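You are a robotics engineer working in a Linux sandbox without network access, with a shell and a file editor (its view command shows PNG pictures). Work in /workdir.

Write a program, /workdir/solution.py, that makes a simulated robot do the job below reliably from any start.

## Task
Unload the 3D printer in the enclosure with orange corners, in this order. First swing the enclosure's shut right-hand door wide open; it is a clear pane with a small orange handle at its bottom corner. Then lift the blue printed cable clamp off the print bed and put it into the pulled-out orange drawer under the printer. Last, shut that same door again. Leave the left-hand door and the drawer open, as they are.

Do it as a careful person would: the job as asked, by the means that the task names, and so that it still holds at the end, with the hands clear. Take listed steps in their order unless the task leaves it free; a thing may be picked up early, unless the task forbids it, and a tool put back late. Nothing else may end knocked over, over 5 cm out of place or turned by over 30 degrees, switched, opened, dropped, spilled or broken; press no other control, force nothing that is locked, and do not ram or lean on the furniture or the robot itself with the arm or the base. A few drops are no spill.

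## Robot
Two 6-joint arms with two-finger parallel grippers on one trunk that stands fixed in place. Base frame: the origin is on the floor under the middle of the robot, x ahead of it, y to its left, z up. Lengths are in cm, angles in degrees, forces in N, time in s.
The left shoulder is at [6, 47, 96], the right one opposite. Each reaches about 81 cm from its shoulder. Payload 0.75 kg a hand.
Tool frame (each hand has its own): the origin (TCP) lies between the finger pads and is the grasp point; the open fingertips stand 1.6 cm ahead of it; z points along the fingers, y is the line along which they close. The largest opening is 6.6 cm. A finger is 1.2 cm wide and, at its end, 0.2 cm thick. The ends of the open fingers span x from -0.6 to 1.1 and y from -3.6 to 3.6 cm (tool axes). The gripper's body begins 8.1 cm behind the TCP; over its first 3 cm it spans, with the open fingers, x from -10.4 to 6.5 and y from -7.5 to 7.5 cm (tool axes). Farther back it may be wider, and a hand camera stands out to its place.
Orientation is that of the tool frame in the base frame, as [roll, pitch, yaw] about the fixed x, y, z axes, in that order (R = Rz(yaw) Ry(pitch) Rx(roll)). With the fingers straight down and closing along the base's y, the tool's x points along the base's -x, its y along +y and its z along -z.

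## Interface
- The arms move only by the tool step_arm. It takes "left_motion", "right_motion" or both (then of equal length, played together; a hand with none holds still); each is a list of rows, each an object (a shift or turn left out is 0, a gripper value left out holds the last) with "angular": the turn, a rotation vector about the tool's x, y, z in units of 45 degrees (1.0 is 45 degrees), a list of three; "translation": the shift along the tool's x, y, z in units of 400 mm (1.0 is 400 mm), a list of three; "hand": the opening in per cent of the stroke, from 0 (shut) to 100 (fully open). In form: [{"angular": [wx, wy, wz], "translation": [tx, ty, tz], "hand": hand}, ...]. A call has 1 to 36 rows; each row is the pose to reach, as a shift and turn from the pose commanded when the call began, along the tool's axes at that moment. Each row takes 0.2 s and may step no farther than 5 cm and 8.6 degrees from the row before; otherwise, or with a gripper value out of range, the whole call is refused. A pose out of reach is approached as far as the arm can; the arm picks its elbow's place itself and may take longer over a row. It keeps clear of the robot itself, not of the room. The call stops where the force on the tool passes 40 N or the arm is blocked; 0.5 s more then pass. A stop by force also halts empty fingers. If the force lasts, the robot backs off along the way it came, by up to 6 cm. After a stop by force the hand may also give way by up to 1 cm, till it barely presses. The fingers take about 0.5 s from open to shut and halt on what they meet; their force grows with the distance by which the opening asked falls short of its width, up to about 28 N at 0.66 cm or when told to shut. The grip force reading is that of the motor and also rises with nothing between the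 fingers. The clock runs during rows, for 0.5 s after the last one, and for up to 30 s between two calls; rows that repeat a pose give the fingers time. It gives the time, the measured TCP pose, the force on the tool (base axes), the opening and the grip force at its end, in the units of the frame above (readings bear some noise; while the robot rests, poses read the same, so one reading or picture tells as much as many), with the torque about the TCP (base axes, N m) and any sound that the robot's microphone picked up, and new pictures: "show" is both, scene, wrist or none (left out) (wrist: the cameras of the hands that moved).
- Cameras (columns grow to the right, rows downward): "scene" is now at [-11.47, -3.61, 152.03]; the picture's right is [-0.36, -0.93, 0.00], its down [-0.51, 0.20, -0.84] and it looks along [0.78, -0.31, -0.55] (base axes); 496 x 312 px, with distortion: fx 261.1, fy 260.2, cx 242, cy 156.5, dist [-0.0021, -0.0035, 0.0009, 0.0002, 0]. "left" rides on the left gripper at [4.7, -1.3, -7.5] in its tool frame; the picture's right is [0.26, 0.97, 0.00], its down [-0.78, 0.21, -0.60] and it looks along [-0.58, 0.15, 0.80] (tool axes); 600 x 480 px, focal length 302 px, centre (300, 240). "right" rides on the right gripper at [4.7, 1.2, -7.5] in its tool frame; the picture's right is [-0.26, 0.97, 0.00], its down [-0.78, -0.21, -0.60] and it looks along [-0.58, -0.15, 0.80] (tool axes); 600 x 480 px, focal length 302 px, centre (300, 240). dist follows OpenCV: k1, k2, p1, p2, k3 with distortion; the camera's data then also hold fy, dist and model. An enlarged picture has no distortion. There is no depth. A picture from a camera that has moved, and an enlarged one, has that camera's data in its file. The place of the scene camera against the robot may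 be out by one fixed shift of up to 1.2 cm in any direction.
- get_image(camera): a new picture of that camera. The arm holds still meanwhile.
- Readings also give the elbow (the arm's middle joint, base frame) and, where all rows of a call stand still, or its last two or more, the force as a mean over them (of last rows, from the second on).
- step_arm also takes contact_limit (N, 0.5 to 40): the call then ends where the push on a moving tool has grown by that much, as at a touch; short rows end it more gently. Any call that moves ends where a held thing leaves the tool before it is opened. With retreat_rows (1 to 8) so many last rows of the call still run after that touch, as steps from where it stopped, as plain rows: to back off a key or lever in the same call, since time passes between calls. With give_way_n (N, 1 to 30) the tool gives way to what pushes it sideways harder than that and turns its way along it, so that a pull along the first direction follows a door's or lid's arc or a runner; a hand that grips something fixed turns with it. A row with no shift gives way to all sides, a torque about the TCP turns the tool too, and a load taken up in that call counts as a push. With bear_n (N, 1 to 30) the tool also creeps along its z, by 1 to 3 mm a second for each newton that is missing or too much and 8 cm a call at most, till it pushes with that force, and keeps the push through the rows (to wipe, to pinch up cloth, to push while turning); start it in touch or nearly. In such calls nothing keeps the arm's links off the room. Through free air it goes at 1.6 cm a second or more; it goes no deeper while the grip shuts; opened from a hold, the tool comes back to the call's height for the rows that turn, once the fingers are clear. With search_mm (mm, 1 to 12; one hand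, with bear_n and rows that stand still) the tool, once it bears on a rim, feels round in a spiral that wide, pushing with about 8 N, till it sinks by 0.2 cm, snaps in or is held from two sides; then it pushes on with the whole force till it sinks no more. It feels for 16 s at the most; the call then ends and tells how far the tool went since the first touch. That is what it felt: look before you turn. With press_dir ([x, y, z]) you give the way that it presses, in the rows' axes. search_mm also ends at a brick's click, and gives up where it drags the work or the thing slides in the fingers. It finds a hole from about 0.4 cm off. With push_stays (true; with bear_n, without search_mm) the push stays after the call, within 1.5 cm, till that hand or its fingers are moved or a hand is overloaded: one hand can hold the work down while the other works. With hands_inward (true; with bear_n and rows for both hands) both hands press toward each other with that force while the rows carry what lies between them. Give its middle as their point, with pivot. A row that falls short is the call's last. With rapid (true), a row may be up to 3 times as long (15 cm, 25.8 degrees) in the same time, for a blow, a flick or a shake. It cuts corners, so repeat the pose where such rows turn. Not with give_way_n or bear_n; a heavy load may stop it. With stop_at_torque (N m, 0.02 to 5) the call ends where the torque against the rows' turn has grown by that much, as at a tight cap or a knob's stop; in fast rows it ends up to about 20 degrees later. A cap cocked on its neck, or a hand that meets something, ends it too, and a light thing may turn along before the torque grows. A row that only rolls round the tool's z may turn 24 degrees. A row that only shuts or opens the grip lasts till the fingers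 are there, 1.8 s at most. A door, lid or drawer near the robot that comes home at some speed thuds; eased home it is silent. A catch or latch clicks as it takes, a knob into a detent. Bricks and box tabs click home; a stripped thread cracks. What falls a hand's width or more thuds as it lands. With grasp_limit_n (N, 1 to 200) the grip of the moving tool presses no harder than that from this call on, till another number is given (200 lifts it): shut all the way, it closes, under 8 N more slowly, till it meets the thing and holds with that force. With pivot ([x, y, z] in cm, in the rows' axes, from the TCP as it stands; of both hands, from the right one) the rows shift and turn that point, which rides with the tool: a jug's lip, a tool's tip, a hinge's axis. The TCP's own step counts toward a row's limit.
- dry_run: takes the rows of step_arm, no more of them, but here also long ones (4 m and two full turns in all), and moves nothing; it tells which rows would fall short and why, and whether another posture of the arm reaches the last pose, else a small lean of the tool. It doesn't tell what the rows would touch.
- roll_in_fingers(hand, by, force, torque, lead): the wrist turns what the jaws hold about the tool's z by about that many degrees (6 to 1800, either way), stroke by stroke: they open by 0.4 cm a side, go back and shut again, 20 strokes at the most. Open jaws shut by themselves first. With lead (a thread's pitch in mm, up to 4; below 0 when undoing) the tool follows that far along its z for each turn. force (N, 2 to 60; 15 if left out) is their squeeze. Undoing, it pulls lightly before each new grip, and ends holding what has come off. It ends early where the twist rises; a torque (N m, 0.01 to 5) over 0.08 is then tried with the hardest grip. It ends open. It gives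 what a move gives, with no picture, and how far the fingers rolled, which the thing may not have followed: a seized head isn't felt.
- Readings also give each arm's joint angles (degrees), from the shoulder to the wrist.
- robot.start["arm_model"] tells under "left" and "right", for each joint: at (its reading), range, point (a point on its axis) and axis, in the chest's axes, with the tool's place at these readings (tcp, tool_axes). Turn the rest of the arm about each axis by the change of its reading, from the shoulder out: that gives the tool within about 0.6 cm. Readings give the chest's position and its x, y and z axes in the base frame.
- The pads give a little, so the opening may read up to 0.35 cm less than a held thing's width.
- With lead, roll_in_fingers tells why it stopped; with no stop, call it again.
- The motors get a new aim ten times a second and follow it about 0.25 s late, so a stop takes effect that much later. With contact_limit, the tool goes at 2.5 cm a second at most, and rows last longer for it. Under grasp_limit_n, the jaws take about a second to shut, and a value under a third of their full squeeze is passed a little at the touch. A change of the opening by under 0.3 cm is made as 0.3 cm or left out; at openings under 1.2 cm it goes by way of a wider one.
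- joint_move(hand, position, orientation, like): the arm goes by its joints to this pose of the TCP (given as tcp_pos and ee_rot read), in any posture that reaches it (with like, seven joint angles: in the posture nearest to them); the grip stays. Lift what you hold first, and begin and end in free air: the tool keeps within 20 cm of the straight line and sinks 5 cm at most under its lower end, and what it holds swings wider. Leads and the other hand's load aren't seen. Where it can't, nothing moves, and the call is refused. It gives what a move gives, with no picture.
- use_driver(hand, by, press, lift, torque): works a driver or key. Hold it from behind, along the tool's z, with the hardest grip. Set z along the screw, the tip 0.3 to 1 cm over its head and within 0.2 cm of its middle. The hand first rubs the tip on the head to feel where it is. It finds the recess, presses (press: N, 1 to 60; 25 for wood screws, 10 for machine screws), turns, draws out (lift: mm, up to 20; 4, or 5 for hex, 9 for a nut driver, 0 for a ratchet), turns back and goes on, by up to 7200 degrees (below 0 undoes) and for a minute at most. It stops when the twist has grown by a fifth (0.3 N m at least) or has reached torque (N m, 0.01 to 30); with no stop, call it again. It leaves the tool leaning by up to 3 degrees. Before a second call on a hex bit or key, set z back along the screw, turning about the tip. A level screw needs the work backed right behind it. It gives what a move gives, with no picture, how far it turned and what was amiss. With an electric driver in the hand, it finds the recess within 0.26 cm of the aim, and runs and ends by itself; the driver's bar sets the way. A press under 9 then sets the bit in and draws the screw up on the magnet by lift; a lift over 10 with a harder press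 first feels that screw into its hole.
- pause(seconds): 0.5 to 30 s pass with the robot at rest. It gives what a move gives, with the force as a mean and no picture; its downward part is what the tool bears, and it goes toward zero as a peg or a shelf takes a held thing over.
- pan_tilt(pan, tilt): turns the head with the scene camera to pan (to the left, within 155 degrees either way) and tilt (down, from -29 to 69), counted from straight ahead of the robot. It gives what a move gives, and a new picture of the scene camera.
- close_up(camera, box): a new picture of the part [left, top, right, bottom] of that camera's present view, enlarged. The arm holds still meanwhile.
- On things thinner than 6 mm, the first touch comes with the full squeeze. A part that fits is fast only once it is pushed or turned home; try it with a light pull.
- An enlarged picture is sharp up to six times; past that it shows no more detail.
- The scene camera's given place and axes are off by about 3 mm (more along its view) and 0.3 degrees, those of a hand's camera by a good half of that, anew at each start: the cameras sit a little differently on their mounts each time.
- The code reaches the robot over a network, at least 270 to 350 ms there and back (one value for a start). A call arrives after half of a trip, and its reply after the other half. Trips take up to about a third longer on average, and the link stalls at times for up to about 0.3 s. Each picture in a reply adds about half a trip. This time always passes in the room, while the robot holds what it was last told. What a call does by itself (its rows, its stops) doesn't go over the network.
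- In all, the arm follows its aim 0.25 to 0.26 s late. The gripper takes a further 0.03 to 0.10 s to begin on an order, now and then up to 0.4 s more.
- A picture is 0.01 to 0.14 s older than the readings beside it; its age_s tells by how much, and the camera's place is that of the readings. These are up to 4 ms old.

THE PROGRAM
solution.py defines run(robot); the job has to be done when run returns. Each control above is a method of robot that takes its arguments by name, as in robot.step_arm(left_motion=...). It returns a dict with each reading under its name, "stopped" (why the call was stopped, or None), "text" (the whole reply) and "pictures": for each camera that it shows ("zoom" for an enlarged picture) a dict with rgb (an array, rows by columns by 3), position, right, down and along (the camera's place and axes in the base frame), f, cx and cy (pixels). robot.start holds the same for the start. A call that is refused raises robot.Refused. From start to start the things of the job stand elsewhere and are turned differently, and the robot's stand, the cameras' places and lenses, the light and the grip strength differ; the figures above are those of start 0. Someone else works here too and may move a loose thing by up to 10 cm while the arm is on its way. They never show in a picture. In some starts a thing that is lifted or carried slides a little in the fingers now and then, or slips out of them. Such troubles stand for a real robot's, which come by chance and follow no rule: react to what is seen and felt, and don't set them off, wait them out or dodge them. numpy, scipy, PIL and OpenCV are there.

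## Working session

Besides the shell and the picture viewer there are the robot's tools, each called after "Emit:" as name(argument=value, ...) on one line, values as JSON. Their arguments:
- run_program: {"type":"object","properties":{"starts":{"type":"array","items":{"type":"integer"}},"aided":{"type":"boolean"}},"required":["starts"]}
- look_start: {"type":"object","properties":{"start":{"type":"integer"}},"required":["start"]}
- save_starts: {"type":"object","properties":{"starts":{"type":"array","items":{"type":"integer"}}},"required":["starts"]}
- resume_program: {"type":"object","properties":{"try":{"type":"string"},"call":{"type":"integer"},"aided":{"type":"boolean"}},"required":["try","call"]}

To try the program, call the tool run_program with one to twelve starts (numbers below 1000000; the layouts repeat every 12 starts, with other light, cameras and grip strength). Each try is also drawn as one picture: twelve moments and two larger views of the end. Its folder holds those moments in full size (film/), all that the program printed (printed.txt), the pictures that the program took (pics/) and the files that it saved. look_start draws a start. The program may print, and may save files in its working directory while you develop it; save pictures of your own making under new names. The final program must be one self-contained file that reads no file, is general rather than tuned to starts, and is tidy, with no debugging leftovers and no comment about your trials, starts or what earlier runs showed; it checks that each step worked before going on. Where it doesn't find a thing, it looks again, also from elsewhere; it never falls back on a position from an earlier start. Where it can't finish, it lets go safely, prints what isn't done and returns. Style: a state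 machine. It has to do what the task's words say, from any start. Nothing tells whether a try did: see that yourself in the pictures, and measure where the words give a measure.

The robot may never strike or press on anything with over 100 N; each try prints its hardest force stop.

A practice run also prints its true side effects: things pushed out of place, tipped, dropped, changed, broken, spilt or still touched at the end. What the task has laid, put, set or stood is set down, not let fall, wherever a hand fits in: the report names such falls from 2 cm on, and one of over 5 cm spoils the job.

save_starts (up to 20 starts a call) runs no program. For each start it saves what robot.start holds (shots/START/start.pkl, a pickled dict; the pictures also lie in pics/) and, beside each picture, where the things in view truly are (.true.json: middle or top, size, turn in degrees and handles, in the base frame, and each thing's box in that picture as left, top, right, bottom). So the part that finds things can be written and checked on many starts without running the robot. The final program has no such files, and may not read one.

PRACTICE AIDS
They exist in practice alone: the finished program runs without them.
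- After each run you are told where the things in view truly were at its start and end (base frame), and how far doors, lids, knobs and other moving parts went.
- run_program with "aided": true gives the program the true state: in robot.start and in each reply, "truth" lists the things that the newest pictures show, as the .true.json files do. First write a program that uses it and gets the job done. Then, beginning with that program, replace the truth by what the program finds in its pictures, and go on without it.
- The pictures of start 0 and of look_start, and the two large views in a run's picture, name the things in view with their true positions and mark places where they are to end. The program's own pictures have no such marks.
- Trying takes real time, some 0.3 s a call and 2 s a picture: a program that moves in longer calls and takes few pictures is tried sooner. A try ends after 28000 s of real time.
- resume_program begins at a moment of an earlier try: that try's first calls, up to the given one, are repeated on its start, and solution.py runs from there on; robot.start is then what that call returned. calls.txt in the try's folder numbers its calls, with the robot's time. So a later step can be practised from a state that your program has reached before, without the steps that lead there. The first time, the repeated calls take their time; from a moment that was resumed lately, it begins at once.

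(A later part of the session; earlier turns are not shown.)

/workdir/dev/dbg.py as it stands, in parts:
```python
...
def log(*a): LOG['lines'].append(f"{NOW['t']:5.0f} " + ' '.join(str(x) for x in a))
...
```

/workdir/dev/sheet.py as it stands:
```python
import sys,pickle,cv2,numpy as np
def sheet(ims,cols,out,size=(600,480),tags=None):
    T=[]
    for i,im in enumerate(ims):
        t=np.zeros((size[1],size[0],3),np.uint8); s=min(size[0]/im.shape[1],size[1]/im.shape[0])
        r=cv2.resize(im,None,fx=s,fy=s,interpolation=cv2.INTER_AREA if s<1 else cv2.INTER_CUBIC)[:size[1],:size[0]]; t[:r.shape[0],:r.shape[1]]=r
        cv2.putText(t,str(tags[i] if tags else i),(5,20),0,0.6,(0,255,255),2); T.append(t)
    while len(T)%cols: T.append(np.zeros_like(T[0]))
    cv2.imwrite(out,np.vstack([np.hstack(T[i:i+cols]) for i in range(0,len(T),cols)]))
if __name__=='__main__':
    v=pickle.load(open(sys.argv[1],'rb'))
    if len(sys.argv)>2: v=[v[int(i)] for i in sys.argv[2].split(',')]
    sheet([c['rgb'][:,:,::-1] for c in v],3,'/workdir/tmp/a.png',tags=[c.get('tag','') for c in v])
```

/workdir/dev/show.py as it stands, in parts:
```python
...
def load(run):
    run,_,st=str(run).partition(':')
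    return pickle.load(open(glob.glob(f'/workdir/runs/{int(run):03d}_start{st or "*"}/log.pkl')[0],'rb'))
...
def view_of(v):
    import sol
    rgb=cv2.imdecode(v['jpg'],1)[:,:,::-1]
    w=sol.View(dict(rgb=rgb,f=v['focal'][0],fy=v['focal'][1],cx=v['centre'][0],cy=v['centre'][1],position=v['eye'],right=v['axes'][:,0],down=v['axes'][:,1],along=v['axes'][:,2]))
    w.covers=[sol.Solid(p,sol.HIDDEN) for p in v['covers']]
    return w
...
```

Emit:
run_program(starts=[303,293,302,305,295,211], aided=true)

```text
start 303: the program ran to its end; ended at 264 s after 96 calls; force stops 0; side effects: none; picture: runs/044_start303/film.png
truly, at the start (base frame, cm): orange enclosure right door middle [49.4, -8.9, 114.6], turned to 0.0 degrees (shut 0.0, open 130.0); blue cable clamp middle [58.9, -4.6, 100.5], turned -43.0 degrees; orange tool drawer middle [45.3, -7.4, 84.0], slid to 13.0 (shut 0.0, open 16.0); orange enclosure left door middle [39.1, 27.4, 114.6], turned to 105.0 degrees (shut 0.0, open 130.0); orange enclosure power button middle [49.0, 27.7, 97.9], slid to -0.0 (shut 0.0, open 0.3); black enclosure left door middle [44.3, -51.1, 123.0], turned to 99.0 degrees (shut 0.0, open 130.0); hex key middle [41.0, -7.2, 83.3], turned -86.0 degrees; stubby screwdriver middle [47.5, -7.2, 84.7], turned -95.0 degrees; orange enclosure printer dial middle [52.7, 8.4, 96.9], turned to -50.0 degrees (shut -50.0, open 50.0); black enclosure power button middle [53.6, -50.0, 102.6], slid to -0.0 (shut 0.0, open 0.3); textured steel sheet middle [65.2, -0.1, 99.5], turned -90.0 degrees; pink nozzle label middle [56.4, -47.4, 136.6], turned -90.0 degrees; orange enclosure print bed middle [66.0, -0.1, 98.9], slid to -15.0 (shut -15.0, open 5.0)
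truly, at the end (base frame, cm): orange enclosure right door middle [49.4, -8.9, 114.6], turned to 0.0 degrees (shut 0.0, open 130.0); blue cable clamp middle [43.4, -3.8, 84.0], turned -26.0 degrees; orange tool drawer middle [45.3, -7.4, 84.0], slid to 13.0 (shut 0.0, open 16.0); black enclosure left door middle [44.3, -51.1, 123.0], turned to 99.0 degrees (shut 0.0, open 130.0); orange enclosure left door middle [39.1, 27.4, 114.6], turned to 105.0 degrees (shut 0.0, open 130.0); black enclosure power button middle [53.6, -50.0, 102.6], slid to -0.0 (shut 0.0, open 0.3); orange enclosure power button middle [49.0, 27.7, 97.9], slid to -0.0 (shut 0.0, open 0.3); pink nozzle label middle [56.4, -47.4, 136.6], turned -90.0 degrees; black enclosure printer dial middle [56.8, -69.8, 101.4], turned to -50.0 degrees (shut -50.0, open 50.0)
truly, parts that move: orange enclosure right door turns from 0 (shut) to 130 (open) degrees: 0 at the start, 0 to 125.9 on the way, 0 at the end; orange tool drawer slides from 0 (shut) to 160 (open) mm: 130 at the start, 130 to 130 on the way, 130 at the end; orange enclosure left door turns from 0 (shut) to 130 (open) degrees: 105 at the start, 105 to 105 on the way, 105 at the end; orange enclosure power button slides from 0 (shut) to 3 (open) mm: -0 at the start, -0 to -0 on the way, -0 at the end; black enclosure left door turns from 0 (shut) to 130 (open) degrees: 99 at the start, 99 to 99 on the way, 99 at the end; orange enclosure printer dial turns from -50 (shut) to 50 (open) degrees: -50 at the start, -50 to -50 on the way, -50 at the end; black enclosure power button slides from 0 (shut) to 3 (open) mm: -0 at the start, -0 to -0 on the way, -0 at the end; orange enclosure print bed slides from -150 (shut) to 50 (open) mm: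 -150 at the start, -150 to -149.9 on the way, -149.9 at the end
264 Done: the clamp is in the drawer and the door is shut.

start 293: the program ran to its end; ended at 302 s after 112 calls; force stops 0; side effects: none; picture: runs/044_start293/film.png
truly, at the start (base frame, cm): orange enclosure right door middle [49.4, -8.9, 114.6], turned to 0.0 degrees (shut 0.0, open 130.0); blue cable clamp middle [55.9, 6.4, 100.5], turned -127.0 degrees; orange tool drawer middle [45.3, -7.4, 84.0], slid to 13.0 (shut 0.0, open 16.0); orange enclosure left door middle [39.1, 27.4, 114.6], turned to 105.0 degrees (shut 0.0, open 130.0); orange enclosure power button middle [49.0, 27.7, 97.9], slid to -0.0 (shut 0.0, open 0.3); orange enclosure printer stop key middle [52.1, -3.8, 95.8], slid to -0.0 (shut 0.0, open 0.2); orange enclosure printer start key middle [53.6, -3.8, 97.4], slid to -0.0 (shut 0.0, open 0.2); hex key middle [41.0, -7.2, 83.3], turned -86.0 degrees; stubby screwdriver middle [47.5, -7.2, 84.7], turned -95.0 degrees; orange enclosure printer dial middle [52.7, 8.4, 96.9], turned to -50.0 degrees (shut -50.0, open 50.0); black enclosure left door middle [44.3, -51.1, 123.0], turned to 99.0 degrees (shut 0.0, open 130.0)
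truly, at the end (base frame, cm): orange enclosure right door middle [49.4, -8.9, 114.6], turned to 0.0 degrees (shut 0.0, open 130.0); blue cable clamp middle [43.7, -7.9, 84.0], turned -162.0 degrees; orange tool drawer middle [45.3, -7.4, 84.0], slid to 13.0 (shut 0.0, open 16.0); black enclosure left door middle [44.3, -51.1, 123.0], turned to 99.0 degrees (shut 0.0, open 130.0); orange enclosure left door middle [39.1, 27.4, 114.6], turned to 105.0 degrees (shut 0.0, open 130.0); black enclosure power button middle [53.6, -50.0, 102.6], slid to -0.0 (shut 0.0, open 0.3); orange enclosure power button middle [49.0, 27.7, 97.9], slid to -0.0 (shut 0.0, open 0.3); pink nozzle label middle [56.4, -47.4, 136.6], turned -90.0 degrees; black enclosure printer dial middle [56.8, -69.8, 101.4], turned to -50.0 degrees (shut -50.0, open 50.0)
truly, parts that move: orange enclosure right door turns from 0 (shut) to 130 (open) degrees: 0 at the start, 0 to 126.4 on the way, 0 at the end; orange tool drawer slides from 0 (shut) to 160 (open) mm: 130 at the start, 130 to 130 on the way, 130 at the end; orange enclosure left door turns from 0 (shut) to 130 (open) degrees: 105 at the start, 105 to 105 on the way, 105 at the end; orange enclosure power button slides from 0 (shut) to 3 (open) mm: -0 at the start, -0 to -0 on the way, -0 at the end; orange enclosure printer stop key slides from 0 (shut) to 2 (open) mm: -0 at the start, -0 to -0 on the way, -0 at the end; orange enclosure printer start key slides from 0 (shut) to 2 (open) mm: -0 at the start, -0 to -0 on the way, -0 at the end; orange enclosure printer dial turns from -50 (shut) to 50 (open) degrees: -50 at the start, -50 to -50 on the way, -50 at the end; black enclosure left door turns from 0 (shut) to 130 (open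) degrees: 99 at the start, 99 to 99 on the way, 99 at the end
301 Done: the clamp is in the drawer and the door is shut.

start 302: the program ran to its end; ended at 606 s after 236 calls; force stops 0; side effects: none; picture: runs/044_start302/film.png
truly, at the start (base frame, cm): orange enclosure right door middle [49.4, -8.9, 114.6], turned to 0.0 degrees (shut 0.0, open 130.0); blue cable clamp middle [58.0, 8.4, 100.5], turned -108.0 degrees; orange tool drawer middle [45.3, -7.4, 84.0], slid to 13.0 (shut 0.0, open 16.0); orange enclosure left door middle [39.1, 27.4, 114.6], turned to 105.0 degrees (shut 0.0, open 130.0); orange enclosure power button middle [49.0, 27.7, 97.9], slid to -0.0 (shut 0.0, open 0.3); black enclosure left door middle [44.3, -51.1, 123.0], turned to 99.0 degrees (shut 0.0, open 130.0); hex key middle [41.0, -7.2, 83.3], turned -86.0 degrees; stubby screwdriver middle [47.5, -7.2, 84.7], turned -95.0 degrees; orange enclosure printer dial middle [52.7, 8.4, 96.9], turned to -50.0 degrees (shut -50.0, open 50.0); black enclosure power button middle [53.6, -50.0, 102.6], slid to -0.0 (shut 0.0, open 0.3); textured steel sheet middle [65.2, -0.1, 99.5], turned -90.0 degrees; pink nozzle label middle [56.4, -47.4, 136.6], turned -90.0 degrees; orange enclosure print bed middle [66.0, -0.1, 98.9], slid to -15.0 (shut -15.0, open 5.0)
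truly, at the end (base frame, cm): orange enclosure right door middle [49.4, -8.9, 114.6], turned to 0.0 degrees (shut 0.0, open 130.0); blue cable clamp middle [42.6, -6.2, 84.0], turned -167.0 degrees; orange tool drawer middle [45.1, -7.4, 84.0], slid to 13.22 (shut 0.0, open 16.0); black enclosure left door middle [44.3, -51.1, 123.0], turned to 99.0 degrees (shut 0.0, open 130.0); orange enclosure left door middle [39.1, 27.4, 114.6], turned to 105.0 degrees (shut 0.0, open 130.0); black enclosure power button middle [53.6, -50.0, 102.6], slid to -0.0 (shut 0.0, open 0.3); orange enclosure power button middle [49.0, 27.7, 97.9], slid to -0.0 (shut 0.0, open 0.3); pink nozzle label middle [56.4, -47.4, 136.6], turned -90.0 degrees; black enclosure printer dial middle [56.8, -69.8, 101.4], turned to -50.0 degrees (shut -50.0, open 50.0)
truly, parts that move: orange enclosure right door turns from 0 (shut) to 130 (open) degrees: 0 at the start, 0 to 127.1 on the way, 0 at the end; orange tool drawer slides from 0 (shut) to 160 (open) mm: 130 at the start, 130 to 132.2 on the way, 132.2 at the end; orange enclosure left door turns from 0 (shut) to 130 (open) degrees: 105 at the start, 105 to 105 on the way, 105 at the end; orange enclosure power button slides from 0 (shut) to 3 (open) mm: -0 at the start, -0 to -0 on the way, -0 at the end; black enclosure left door turns from 0 (shut) to 130 (open) degrees: 99 at the start, 99 to 99 on the way, 99 at the end; orange enclosure printer dial turns from -50 (shut) to 50 (open) degrees: -50 at the start, -50 to -50 on the way, -50 at the end; black enclosure power button slides from 0 (shut) to 3 (open) mm: -0 at the start, -0 to -0 on the way, -0 at the end; orange enclosure print bed slides from -150 (shut) to 50 (open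) mm: -150 at the start, -150 to -149.9 on the way, -149.9 at the end
125 Setback in PICK_CLAMP: the clamp is no longer where it was
201 The clamp has slid in the fingers; it is set down to be taken afresh.
244 The clamp has slid in the fingers; it is set down to be taken afresh.
284 The clamp has slid in the fingers; it is set down to be taken afresh.
330 The clamp has slid in the fingers; it is set down to be taken afresh.
370 The clamp has slid in the fingers; it is set down to be taken afresh.
409 The clamp has slid in the fingers; it is set down to be taken afresh.
456 The clamp has slid in the fingers; it is set down to be taken afresh.
606 Done: the clamp is in the drawer and the door is shut.

start 305: the program ran to its end; ended at 337 s after 122 calls; force stops 0; side effects: none; picture: runs/044_start305/film.png
truly, at the start (base frame, cm): orange enclosure right door middle [49.4, -8.9, 114.6], turned to 0.0 degrees (shut 0.0, open 130.0); blue cable clamp middle [55.9, 6.4, 100.5], turned -127.0 degrees; orange tool drawer middle [45.3, -7.4, 84.0], slid to 13.0 (shut 0.0, open 16.0); orange enclosure left door middle [39.1, 27.4, 114.6], turned to 105.0 degrees (shut 0.0, open 130.0); orange enclosure power button middle [49.0, 27.7, 97.9], slid to -0.0 (shut 0.0, open 0.3); orange enclosure printer stop key middle [52.1, -3.8, 95.8], slid to -0.0 (shut 0.0, open 0.2); orange enclosure printer start key middle [53.6, -3.8, 97.4], slid to -0.0 (shut 0.0, open 0.2); hex key middle [41.0, -7.2, 83.3], turned -86.0 degrees; stubby screwdriver middle [47.5, -7.2, 84.7], turned -95.0 degrees; orange enclosure printer dial middle [52.7, 8.4, 96.9], turned to -50.0 degrees (shut -50.0, open 50.0); black enclosure left door middle [44.3, -51.1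, 123.0], turned to 99.0 degrees (shut 0.0, open 130.0)
truly, at the end (base frame, cm): orange enclosure right door middle [49.4, -8.9, 114.6], turned to 0.0 degrees (shut 0.0, open 130.0); blue cable clamp middle [43.6, -7.3, 84.0], turned -162.0 degrees; orange tool drawer middle [45.3, -7.4, 84.0], slid to 13.0 (shut 0.0, open 16.0); black enclosure left door middle [44.3, -51.1, 123.0], turned to 99.0 degrees (shut 0.0, open 130.0); orange enclosure left door middle [39.1, 27.4, 114.6], turned to 105.0 degrees (shut 0.0, open 130.0); black enclosure power button middle [53.6, -50.0, 102.6], slid to -0.0 (shut 0.0, open 0.3); orange enclosure power button middle [49.0, 27.7, 97.9], slid to -0.0 (shut 0.0, open 0.3); pink nozzle label middle [56.4, -47.4, 136.6], turned -90.0 degrees; black enclosure printer dial middle [56.9, -69.8, 101.4], turned to -50.0 degrees (shut -50.0, open 50.0)
truly, parts that move: orange enclosure right door turns from 0 (shut) to 130 (open) degrees: 0 at the start, 0 to 127.4 on the way, 0 at the end; orange tool drawer slides from 0 (shut) to 160 (open) mm: 130 at the start, 130 to 130 on the way, 130 at the end; orange enclosure left door turns from 0 (shut) to 130 (open) degrees: 105 at the start, 105 to 105 on the way, 105 at the end; orange enclosure power button slides from 0 (shut) to 3 (open) mm: -0 at the start, -0 to -0 on the way, -0 at the end; orange enclosure printer stop key slides from 0 (shut) to 2 (open) mm: -0 at the start, -0 to -0 on the way, -0 at the end; orange enclosure printer start key slides from 0 (shut) to 2 (open) mm: -0 at the start, -0 to -0 on the way, -0 at the end; orange enclosure printer dial turns from -50 (shut) to 50 (open) degrees: -50 at the start, -50 to -50 on the way, -50 at the end; black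 enclosure left door turns from 0 (shut) to 130 (open) degrees: 99 at the start, 99 to 99 on the way, 99 at the end
125 Setback in PICK_CLAMP: the clamp is no longer where it was
336 Done: the clamp is in the drawer and the door is shut.

start 295: the program ran to its end; ended at 413 s after 130 calls; force stops 0; side effects: none; picture: runs/044_start295/film.png
truly, at the start (base frame, cm): orange enclosure right door middle [49.4, 1.1, 114.6], turned to 0.0 degrees (shut 0.0, open 130.0); blue cable clamp middle [60.2, 11.7, 100.5], turned 26.0 degrees; orange tool drawer middle [45.3, 2.6, 84.0], slid to 13.0 (shut 0.0, open 16.0); orange enclosure left door middle [39.1, 37.4, 114.6], turned to 105.0 degrees (shut 0.0, open 130.0); orange enclosure printer dial middle [52.7, 18.4, 96.9], turned to -50.0 degrees (shut -50.0, open 50.0); orange enclosure printer stop key middle [52.1, 6.2, 95.8], slid to -0.0 (shut 0.0, open 0.2); orange enclosure printer start key middle [53.6, 6.2, 97.4], slid to -0.0 (shut 0.0, open 0.2); black enclosure left door middle [44.3, -41.1, 123.0], turned to 99.0 degrees (shut 0.0, open 130.0); hex key middle [41.0, 2.8, 83.3], turned -86.0 degrees; orange enclosure power button middle [49.0, 37.7, 97.9], slid to -0.0 (shut 0.0, open 0.3); stubby screwdriver middle [47.5, 2.8, 84.7], turned -95.0 degrees; textured steel sheet middle [65.2, 9.9, 99.5], turned -90.0 degrees; orange enclosure print bed middle [66.0, 9.9, 98.9], slid to -15.0 (shut -15.0, open 5.0); pink nozzle label middle [56.4, -37.4, 136.6], turned -90.0 degrees
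truly, at the end (base frame, cm): orange enclosure right door middle [49.4, 1.1, 114.6], turned to 0.0 degrees (shut 0.0, open 130.0); blue cable clamp middle [43.0, 2.9, 84.0], turned 21.0 degrees; orange tool drawer middle [45.1, 2.6, 84.0], slid to 13.26 (shut 0.0, open 16.0); orange enclosure left door middle [39.1, 37.4, 114.6], turned to 105.0 degrees (shut 0.0, open 130.0); black enclosure left door middle [44.3, -41.1, 123.0], turned to 99.0 degrees (shut 0.0, open 130.0); orange enclosure power button middle [49.0, 37.7, 97.9], slid to -0.0 (shut 0.0, open 0.3); black enclosure power button middle [53.6, -40.0, 102.6], slid to -0.0 (shut 0.0, open 0.3); black enclosure printer dial middle [56.9, -59.8, 101.4], turned to -50.0 degrees (shut -50.0, open 50.0); pink nozzle label middle [56.4, -37.4, 136.6], turned -90.0 degrees
truly, parts that move: orange enclosure right door turns from 0 (shut) to 130 (open) degrees: 0 at the start, 0 to 125 on the way, 0 at the end; orange tool drawer slides from 0 (shut) to 160 (open) mm: 130 at the start, 130 to 132.6 on the way, 132.6 at the end; orange enclosure left door turns from 0 (shut) to 130 (open) degrees: 105 at the start, 105 to 105 on the way, 105 at the end; orange enclosure printer dial turns from -50 (shut) to 50 (open) degrees: -50 at the start, -50 to -50 on the way, -50 at the end; orange enclosure printer stop key slides from 0 (shut) to 2 (open) mm: -0 at the start, -0 to -0 on the way, -0 at the end; orange enclosure printer start key slides from 0 (shut) to 2 (open) mm: -0 at the start, -0 to -0 on the way, -0 at the end; black enclosure left door turns from 0 (shut) to 130 (open) degrees: 99 at the start, 99 to 99 on the way, 99 at the end; orange enclosure power button slides from 0 (shut) to 3 (open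) mm: -0 at the start, -0 to -0 on the way, -0 at the end
413 Done: the clamp is in the drawer and the door is shut.

start 211: the program ran to its end; ended at 356 s after 115 calls; force stops 0; side effects: none; picture: runs/044_start211/film.png
truly, at the start (base frame, cm): orange enclosure right door middle [49.4, 1.1, 114.6], turned to 0.0 degrees (shut 0.0, open 130.0); blue cable clamp middle [60.2, 11.7, 100.5], turned 26.0 degrees; orange tool drawer middle [45.3, 2.6, 84.0], slid to 13.0 (shut 0.0, open 16.0); orange enclosure left door middle [39.1, 37.4, 114.6], turned to 105.0 degrees (shut 0.0, open 130.0); orange enclosure printer dial middle [52.7, 18.4, 96.9], turned to -50.0 degrees (shut -50.0, open 50.0); orange enclosure printer stop key middle [52.1, 6.2, 95.8], slid to -0.0 (shut 0.0, open 0.2); orange enclosure printer start key middle [53.6, 6.2, 97.4], slid to -0.0 (shut 0.0, open 0.2); black enclosure left door middle [44.3, -41.1, 123.0], turned to 99.0 degrees (shut 0.0, open 130.0); hex key middle [41.0, 2.8, 83.3], turned -86.0 degrees; orange enclosure power button middle [49.0, 37.7, 97.9], slid to -0.0 (shut 0.0, open 0.3); stubby screwdriver middle [47.5, 2.8, 84.7], turned -95.0 degrees; black enclosure power button middle [53.6, -40.0, 102.6], slid to -0.0 (shut 0.0, open 0.3); textured steel sheet middle [65.2, 9.9, 99.5], turned -90.0 degrees; orange enclosure print bed middle [66.0, 9.9, 98.9], slid to -15.0 (shut -15.0, open 5.0); pink nozzle label middle [56.4, -37.4, 136.6], turned -90.0 degrees
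truly, at the end (base frame, cm): orange enclosure right door middle [49.4, 1.1, 114.6], turned to 0.0 degrees (shut 0.0, open 130.0); blue cable clamp middle [42.8, 2.6, 84.0], turned 17.0 degrees; orange tool drawer middle [45.0, 2.6, 84.0], slid to 13.33 (shut 0.0, open 16.0); orange enclosure left door middle [39.1, 37.4, 114.6], turned to 105.0 degrees (shut 0.0, open 130.0); black enclosure left door middle [44.3, -41.1, 123.0], turned to 99.0 degrees (shut 0.0, open 130.0); orange enclosure power button middle [49.0, 37.7, 97.9], slid to -0.0 (shut 0.0, open 0.3); black enclosure power button middle [53.6, -40.0, 102.6], slid to -0.0 (shut 0.0, open 0.3); black enclosure printer dial middle [56.8, -59.8, 101.4], turned to -50.0 degrees (shut -50.0, open 50.0); pink nozzle label middle [56.4, -37.4, 136.6], turned -90.0 degrees
truly, parts that move: orange enclosure right door turns from 0 (shut) to 130 (open) degrees: 0 at the start, 0 to 126.8 on the way, 0 at the end; orange tool drawer slides from 0 (shut) to 160 (open) mm: 130 at the start, 130 to 133.3 on the way, 133.3 at the end; orange enclosure left door turns from 0 (shut) to 130 (open) degrees: 105 at the start, 105 to 105 on the way, 105 at the end; orange enclosure printer dial turns from -50 (shut) to 50 (open) degrees: -50 at the start, -50 to -50 on the way, -50 at the end; orange enclosure printer stop key slides from 0 (shut) to 2 (open) mm: -0 at the start, -0 to -0 on the way, -0 at the end; orange enclosure printer start key slides from 0 (shut) to 2 (open) mm: -0 at the start, -0 to -0 on the way, -0 at the end; black enclosure left door turns from 0 (shut) to 130 (open) degrees: 99 at the start, 99 to 99 on the way, 99 at the end; orange enclosure power button slides from 0 (shut) to 3 (open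) mm: -0 at the start, -0 to -0 on the way, -0 at the end
150 Setback in PICK_CLAMP: the clamp is no longer where it was
355 Done: the clamp is in the drawer and the door is shut.
```

```bash
cd /workdir/dev; grep -h "seat\|sticks\| grasp \|grip 0 ->\|== LIFT\|== PICK" ../runs/044_start302/log.txt | grep -v "inf" | cut -c1-170; cat > s4.py <<'E'
import sys,glob,pickle,cv2,numpy as np
from sheet import sheet
from show import view_of
ims=[];tags=[]
V=[(i,v) for i,v in enumerate(pickle.load(open(f'../runs/{sys.argv[1]}/log.pkl','rb'))['views']) if v['tag']=='seat']
for i,v in V[:16]:
    im=cv2.imdecode(v['jpg'],1); im=(255*(im/255.)**.7).astype(np.uint8)
    m=(view_of(v).mask[3]>.5).astype(np.uint8); im[(m-cv2.erode(m,np.ones((3,3))))>0]=(0,255,255)
    ims.append(cv2.resize(im[110:310,180:420],None,fx=1.25,fy=1.25,interpolation=cv2.INTER_CUBIC)); tags.append(str(i))
sheet(ims,4,'/workdir/tmp/a.png',size=(300,250),tags=tags)
E
python s4.py 044_start302
```

```text
   36   grip 0 -> 1.15 
  105 == PICK_CLAMP  TRUE clamp [ 8.6 28.   7.5] yaw -18 tilt 0 door 127.1
  105   grasp left score 0.3 skew 24 dip 24
  105   grasp right score -0.4 skew 44 dip 20
  139 == PICK_CLAMP  TRUE clamp [ 9.7 21.2  7.5] yaw -24 tilt 0 door 127.1
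  139   grasp left score 0.5 skew 20 dip 28
  139   grasp right score 0.1 skew 32 dip 26
  162   grip 0 -> 2.41 
  177 == PICK_CLAMP  TRUE clamp [10.1 21.7  7.5] yaw -10 tilt 0 door 127.1
  177   grasp left score 0.9 skew 8 dip 28
  177   grasp right score 0.5 skew 20 dip 26
  198   grip 0 -> 2.41 
  198 == LIFT_CLAMP  TRUE clamp [10.2 21.7  7.5] yaw -10 tilt 0 door 127.1
  198   sticks False 0.35 0.35 0.33 0.30 0.28 44
  201   seat 45 46 iou 0.21 area 11227 3067  TRUE clamp [ 8.4 21.7 12.1] yaw -10 tilt 0 door 127.1
  220 == PICK_CLAMP  TRUE clamp [10.2 21.9  7.5] yaw -10 tilt 0 door 127.1
  220   grasp left score 0.8 skew 8 dip 26
  220   grasp right score 0.4 skew 24 dip 30
  242   grip 0 -> 2.44 
  242 == LIFT_CLAMP  TRUE clamp [10.3 21.9  7.5] yaw -11 tilt 0 door 127.1
  242   sticks False 0.30 0.28 0.24 0.21 0.20 56
  244   seat 57 58 iou 0.22 area 9964 2630  TRUE clamp [ 8.6 22.2 11.1] yaw -11 tilt 1 door 127.1
  261 == PICK_CLAMP  TRUE clamp [10.1 21.9  7.5] yaw -11 tilt 0 door 127.1
  261   grasp left score 0.8 skew 8 dip 26
  261   grasp right score 0.4 skew 20 dip 24
  282   grip 0 -> 2.41 
  282 == LIFT_CLAMP  TRUE clamp [10.2 21.8  7.5] yaw -10 tilt 0 door 127.1
  282   sticks False 0.33 0.31 0.28 0.26 0.25 68
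  284   seat 69 70 iou 0.26 area 7341 2314  TRUE clamp [ 8.6 21.9 12. ] yaw -9 tilt 0 door 127.1
  306 == PICK_CLAMP  TRUE clamp [10.4 22.1  7.5] yaw -9 tilt 0 door 127.1
  306   grasp left score 0.8 skew 8 dip 26
  306   grasp right score 0.4 skew 20 dip 24
  328   grip 0 -> 2.41 
  328 == LIFT_CLAMP  TRUE clamp [10.5 22.   7.5] yaw -8 tilt 0 door 127.1
  328   sticks False 0.32 0.31 0.29 0.26 0.23 80
  330   seat 81 82 iou 0.19 area 10881 2591  TRUE clamp [ 8.6 22.  11.8] yaw -8 tilt 0 door 127.1
  346 == PICK_CLAMP  TRUE clamp [10.3 22.2  7.5] yaw -8 tilt 0 door 127.1
  346   grasp left score 0.9 skew 8 dip 28
  346   grasp right score 0.5 skew 20 dip 26
  367   grip 0 -> 2.41 
  367 == LIFT_CLAMP  TRUE clamp [10.4 22.2  7.5] yaw -8 tilt 0 door 127.1
  367   sticks False 0.42 0.42 0.38 0.35 0.33 92
  370   seat 93 94 iou 0.27 area 10184 3336  TRUE clamp [ 8.5 22.3 11.4] yaw -8 tilt 1 door 127.1
  386 == PICK_CLAMP  TRUE clamp [10.3 22.5  7.5] yaw -8 tilt 0 door 127.1
  386   grasp left score 0.8 skew 8 dip 28
  386   grasp right score 0.4 skew 20 dip 26
  406   grip 0 -> 2.44 
  406 == LIFT_CLAMP  TRUE clamp [10.4 22.8  7.5] yaw -8 tilt 0 door 127.1
  406   sticks False 0.35 0.33 0.30 0.27 0.24 104
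  409   seat 105 106 iou 0.21 area 9212 2494  TRUE clamp [ 8.7 22.7 12. ] yaw -8 tilt 0 door 127.1
  426 == PICK_CLAMP  TRUE clamp [10.3 22.5  7.5] yaw -7 tilt 0 door 127.1
  426   grasp left score 0.9 skew 8 dip 28
  426   grasp right score 0.5 skew 20 dip 26
  453   grip 0 -> 2.41 
  453 == LIFT_CLAMP  TRUE clamp [10.3 22.6  7.5] yaw -7 tilt 0 door 127.1
  453   sticks False 0.34 0.31 0.28 0.25 0.24 116
  456   seat 117 118 iou 0.23 area 8982 2710  TRUE clamp [ 8.6 22.4 12.1] yaw -7 tilt 0 door 127.1
  473 == PICK_CLAMP  TRUE clamp [10.2 22.7  7.5] yaw -7 tilt 0 door 127.1
  473   grasp left score 0.9 skew 8 dip 28
  473   grasp right score 0.4 skew 20 dip 26
  493   grip 0 -> 2.41 
  493 == LIFT_CLAMP  TRUE clamp [10.3 22.6  7.5] yaw -6 tilt 0 door 127.1
```

View /workdir/tmp/a.png

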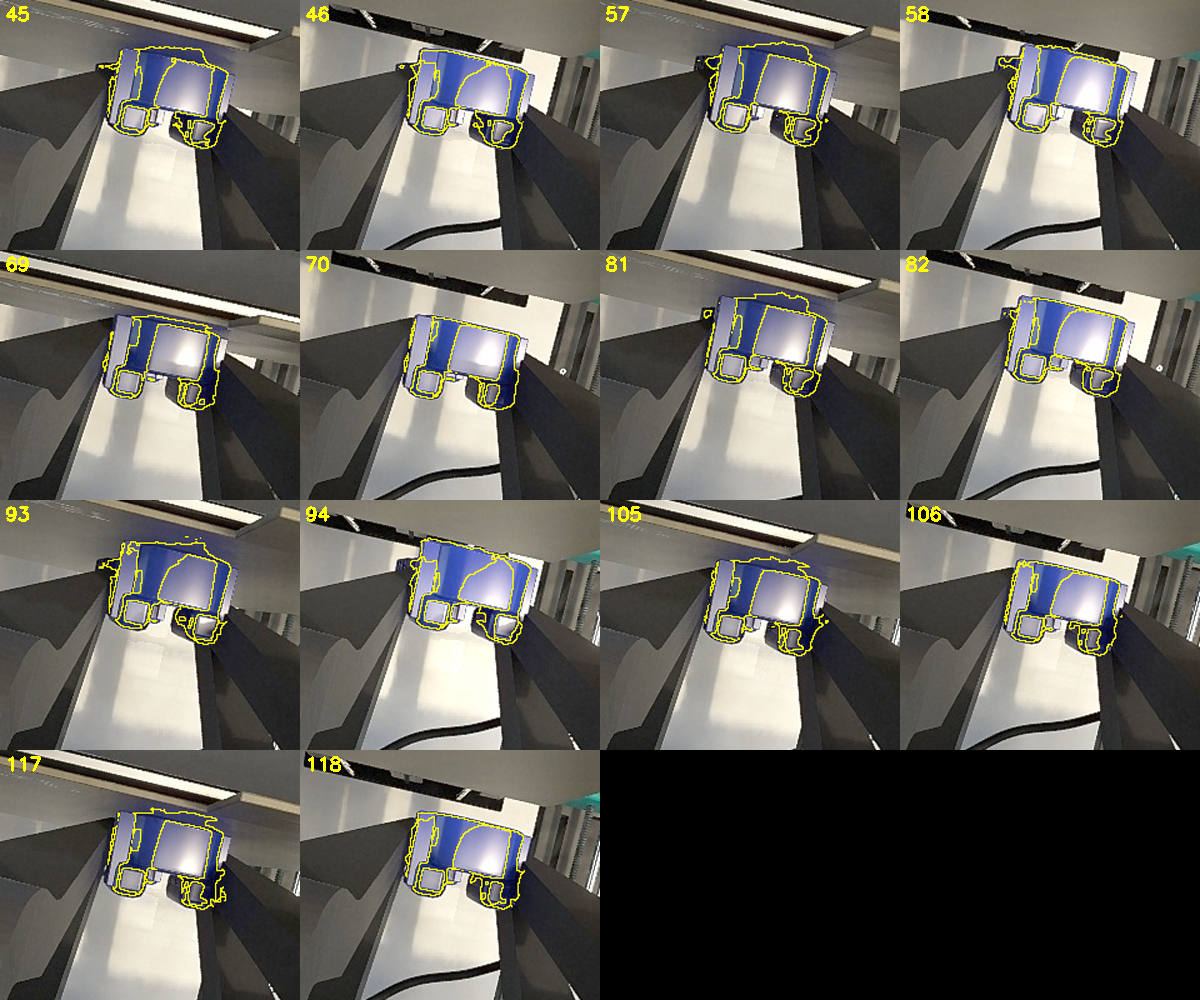

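```bash
cd /workdir/dev; python - <<'E'
import pickle,cv2,numpy as np
from sheet import sheet
from show import view_of
ims=[]
for run,idx in (('044_start302',(45,46)),('043_start302',(25,26))):
    V=pickle.load(open(f'../runs/{run}/log.pkl','rb'))['views']
    for i in idx:
        v=V[i]; im=cv2.imdecode(v['jpg'],1); im=(255*(im/255.)**.7).astype(np.uint8)
        m=(view_of(v).mask[3]>.5).astype(np.uint8); im[(m-cv2.erode(m,np.ones((3,3))))>0]=(0,255,255); ims.append(im)
sheet(ims,2,'/workdir/tmp/a.png',size=(600,480),tags=list('abcd'))
E
ls ../runs | grep 293; grep -h "seat" ../runs/0{36,37,38,39,40,41,42}_start293/log.txt | cut -c1-150
```

```text
035_start293
036_start293
037_start293
038_start293
039_start293
040_start293
041_start293
042_start293
044_start293grep: ../runs/037_start293/log.txt: No such file or directory
grep: ../runs/038_start293/log.txt: No such file or directory
grep: ../runs/039_start293/log.txt: No such file or directory
grep: ../runs/040_start293/log.txt: No such file or directory
grep: ../runs/041_start293/log.txt: No such file or directory
grep: ../runs/042_start293/log.txt: No such file or directory
```

View /workdir/tmp/a.png

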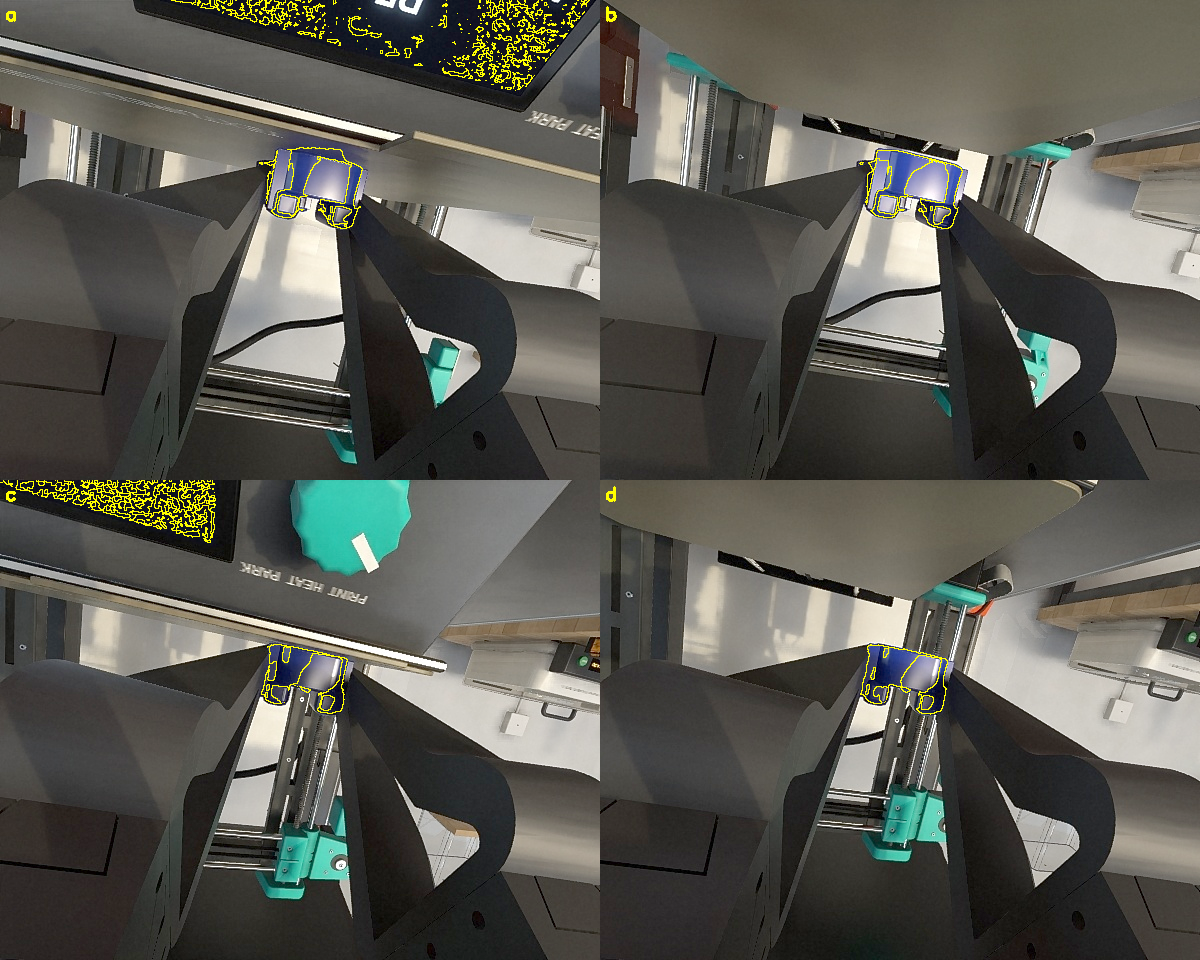

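```bash
cd /workdir/dev; for r in 036 037 038 039 040 041 042; do echo $r $(ls ../runs/${r}_start293/pics | grep png | tr '\n' ' ' | cut -c1-200); head -c 600 ../runs/${r}_start293/printed.txt; done; ls -t *.py | head -20
```

```text
036 000_left.png 000_right.png 000_scene.png 001_scene.png 002_zoom.png 006_zoom.png 007_zoom.png 008_zoom.png 009_zoom.png 012_right.png 016_right.png 018_right.png 036_zoom.png 050_zoom.png 051_zoom.png
118 Setback in PICK_CLAMP: the clamp is no longer where it was
325 Done: the clamp is in the drawer and the door is shut.
037 071_left.png
137.0 2.38 33.5 [51.49, 8.09, 105.35] [173.6, 57.0, 167.0] [([54.1, 7.9, 102.1], -95.0, 23)]
Traceback (most recent call last):
  File "solution.py", line 6, in run
    tell(robot.get_image(camera='left'))
    ~~~~^^^^^^^^^^^^^^^^^^^^^^^^^^^^^^^^
  File "solution.py", line 3, in tell
    print(r['t'], r.get('left_grip_width'), r.get('left_gripper_force'), r.get('left_tcp_pos'), r.038 069_left.png 071_left.png 072_left.png 073_left.png 074_left.png 075_left.png
134.6 2.42 33.1 [53.78, 7.54, 101.2] [174.2, 57.8, 167.1] [([57.3, 7.3, 100.5], -94.0, 0)]
None None None None None [([57.3, 7.3, 100.5], -94.0, 0)]
136.1 2.42 33.2 [53.69, 7.63, 101.24] [173.4, 57.5, 166.5] [([57.2, 7.3, 100.5], -94.0, 0)]
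137.4 2.42 32.8 [53.31, 7.77, 101.24] [172.4, 56.7, 165.9] [([56.8, 7.5, 100.5], -94.0, 1)]
138.6 2.42 32.6 [52.88, 7.9, 101.71] [171.9, 56.1, 165.4] [([56.4, 7.6, 100.9], -94.0, 1)]
139.8 2.42 33.0 [52.44, 7.95, 102.44] [171.7, 56.0, 165.3] [([55.9, 7.7, 101.7], -94.0, 1)]
140.9 2.42 32.5 [52.13, 8.08, 103.24] [171.6, 56.0, 165.2] [([55.6, 7.8, 102.5], -94039 071_left.png 073_left.png 075_left.png 078_left.png 080_left.png 082_left.png
137.0 2.38 33.5 [51.49, 8.09, 105.35] None [([54.1, 7.9, 102.1], -95.0, 23)]
None None None None None [([54.1, 7.9, 102.1], -95.0, 23)]
138.8 2.38 33.3 [51.49, 8.1, 105.43] None [([54.1, 7.9, 102.2], -95.0, 23)]
None None None None None [([54.1, 7.9, 102.2], -95.0, 23)]
140.6 2.38 33.0 [51.47, 8.09, 105.47] None [([54.1, 7.9, 102.2], -95.0, 23)]
None None None None None [([54.1, 7.9, 102.2], -95.0, 23)]
142.4 2.38 33.5 [51.46, 8.09, 105.52] None [([54.1, 7.9, 102.3], -95.0, 23)]
None None None None None [([54.1, 7.9, 102.3], -95.0, 23)]
144.2 2.38 33.0 [51.42, 8.1, 105.58] None [([54.1, 7.9, 1040 070_left.png 071_left.png 072_left.png 073_left.png 074_left.png 076_left.png 077_left.png 078_left.png 079_left.png 080_left.png 081_left.png 082_left.png 084_left.png 085_left.png
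134.6 2.42 33.1 [53.78, 7.54, 101.2] None None [([57.3, 7.3, 100.5], -94.0, 0)]
135.6 2.42 33.4 [53.75, 7.58, 101.22] None None [([57.2, 7.3, 100.5], -94.0, 0)]
136.8 2.42 33.6 [53.66, 7.71, 101.26] None None [([57.1, 7.4, 100.5], -94.0, 1)]
138.0 2.42 32.9 [53.66, 7.62, 101.91] None None [([57.2, 7.3, 101.1], -95.0, 1)]
139.1 2.42 32.8 [53.73, 7.59, 102.44] None None [([57.2, 7.3, 101.6], -94.0, 2)]
140.3 2.42 33.1 [53.78, 7.53, 103.0] None None [([57.2, 7.2, 102.2], -95.0, 2)]
141.4 2.42 32.8 [53.89, 7.44, 103.98] None None [([57.3, 7.2, 103.2], -95.0, 2)]
142.6 2.42 32.8 [53.89, 7.43, 104.4041 070_left.png 071_left.png
134.6 2.42 33.1 [53.78, 7.54, 101.2] None None [([57.3, 7.3, 100.5], -94.0, 0)]
136.8 2.42 33.1 [51.33, 8.15, 105.1] None None [([54.8, 7.9, 104.3], -94.0, 1)]
None None None None None None [([54.8, 7.9, 104.4], -94.0, 1)]
042 071_left.png 073_left.png 076_left.png 078_left.png
start [ 2.05 27.88 12.14] 2.38 [8.1, -8.7, -4.2] None [([54.1, 7.9, 102.1], -95.0, 23)]
down [ 4.21 27.24  9.46] 2.38 [-8.9, 7.0, 10.3] None [([56.9, 7.0, 100.5], -97.0, 0)]
open [ 4.21 27.25  9.51] 6.58 [2.7, -2.3, 0.7] None [([56.9, 7.0, 100.5], -97.0, 0)]
up [ 2.12 27.62 12.55] 6.58 [8.8, -8.2, -2.8] None [([56.9, 7.0, 100.5], -97.0, 0)]
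s4.py
s3.py
sol.py
dbg.py
p6.py
p3.py
p2.py
e50.py
s2.py
s1.py
p4.py
r5.py
r4.py
r3.py
r2.py
r1.py
p5.py
p1.py
h4.py
sol_a.py
```

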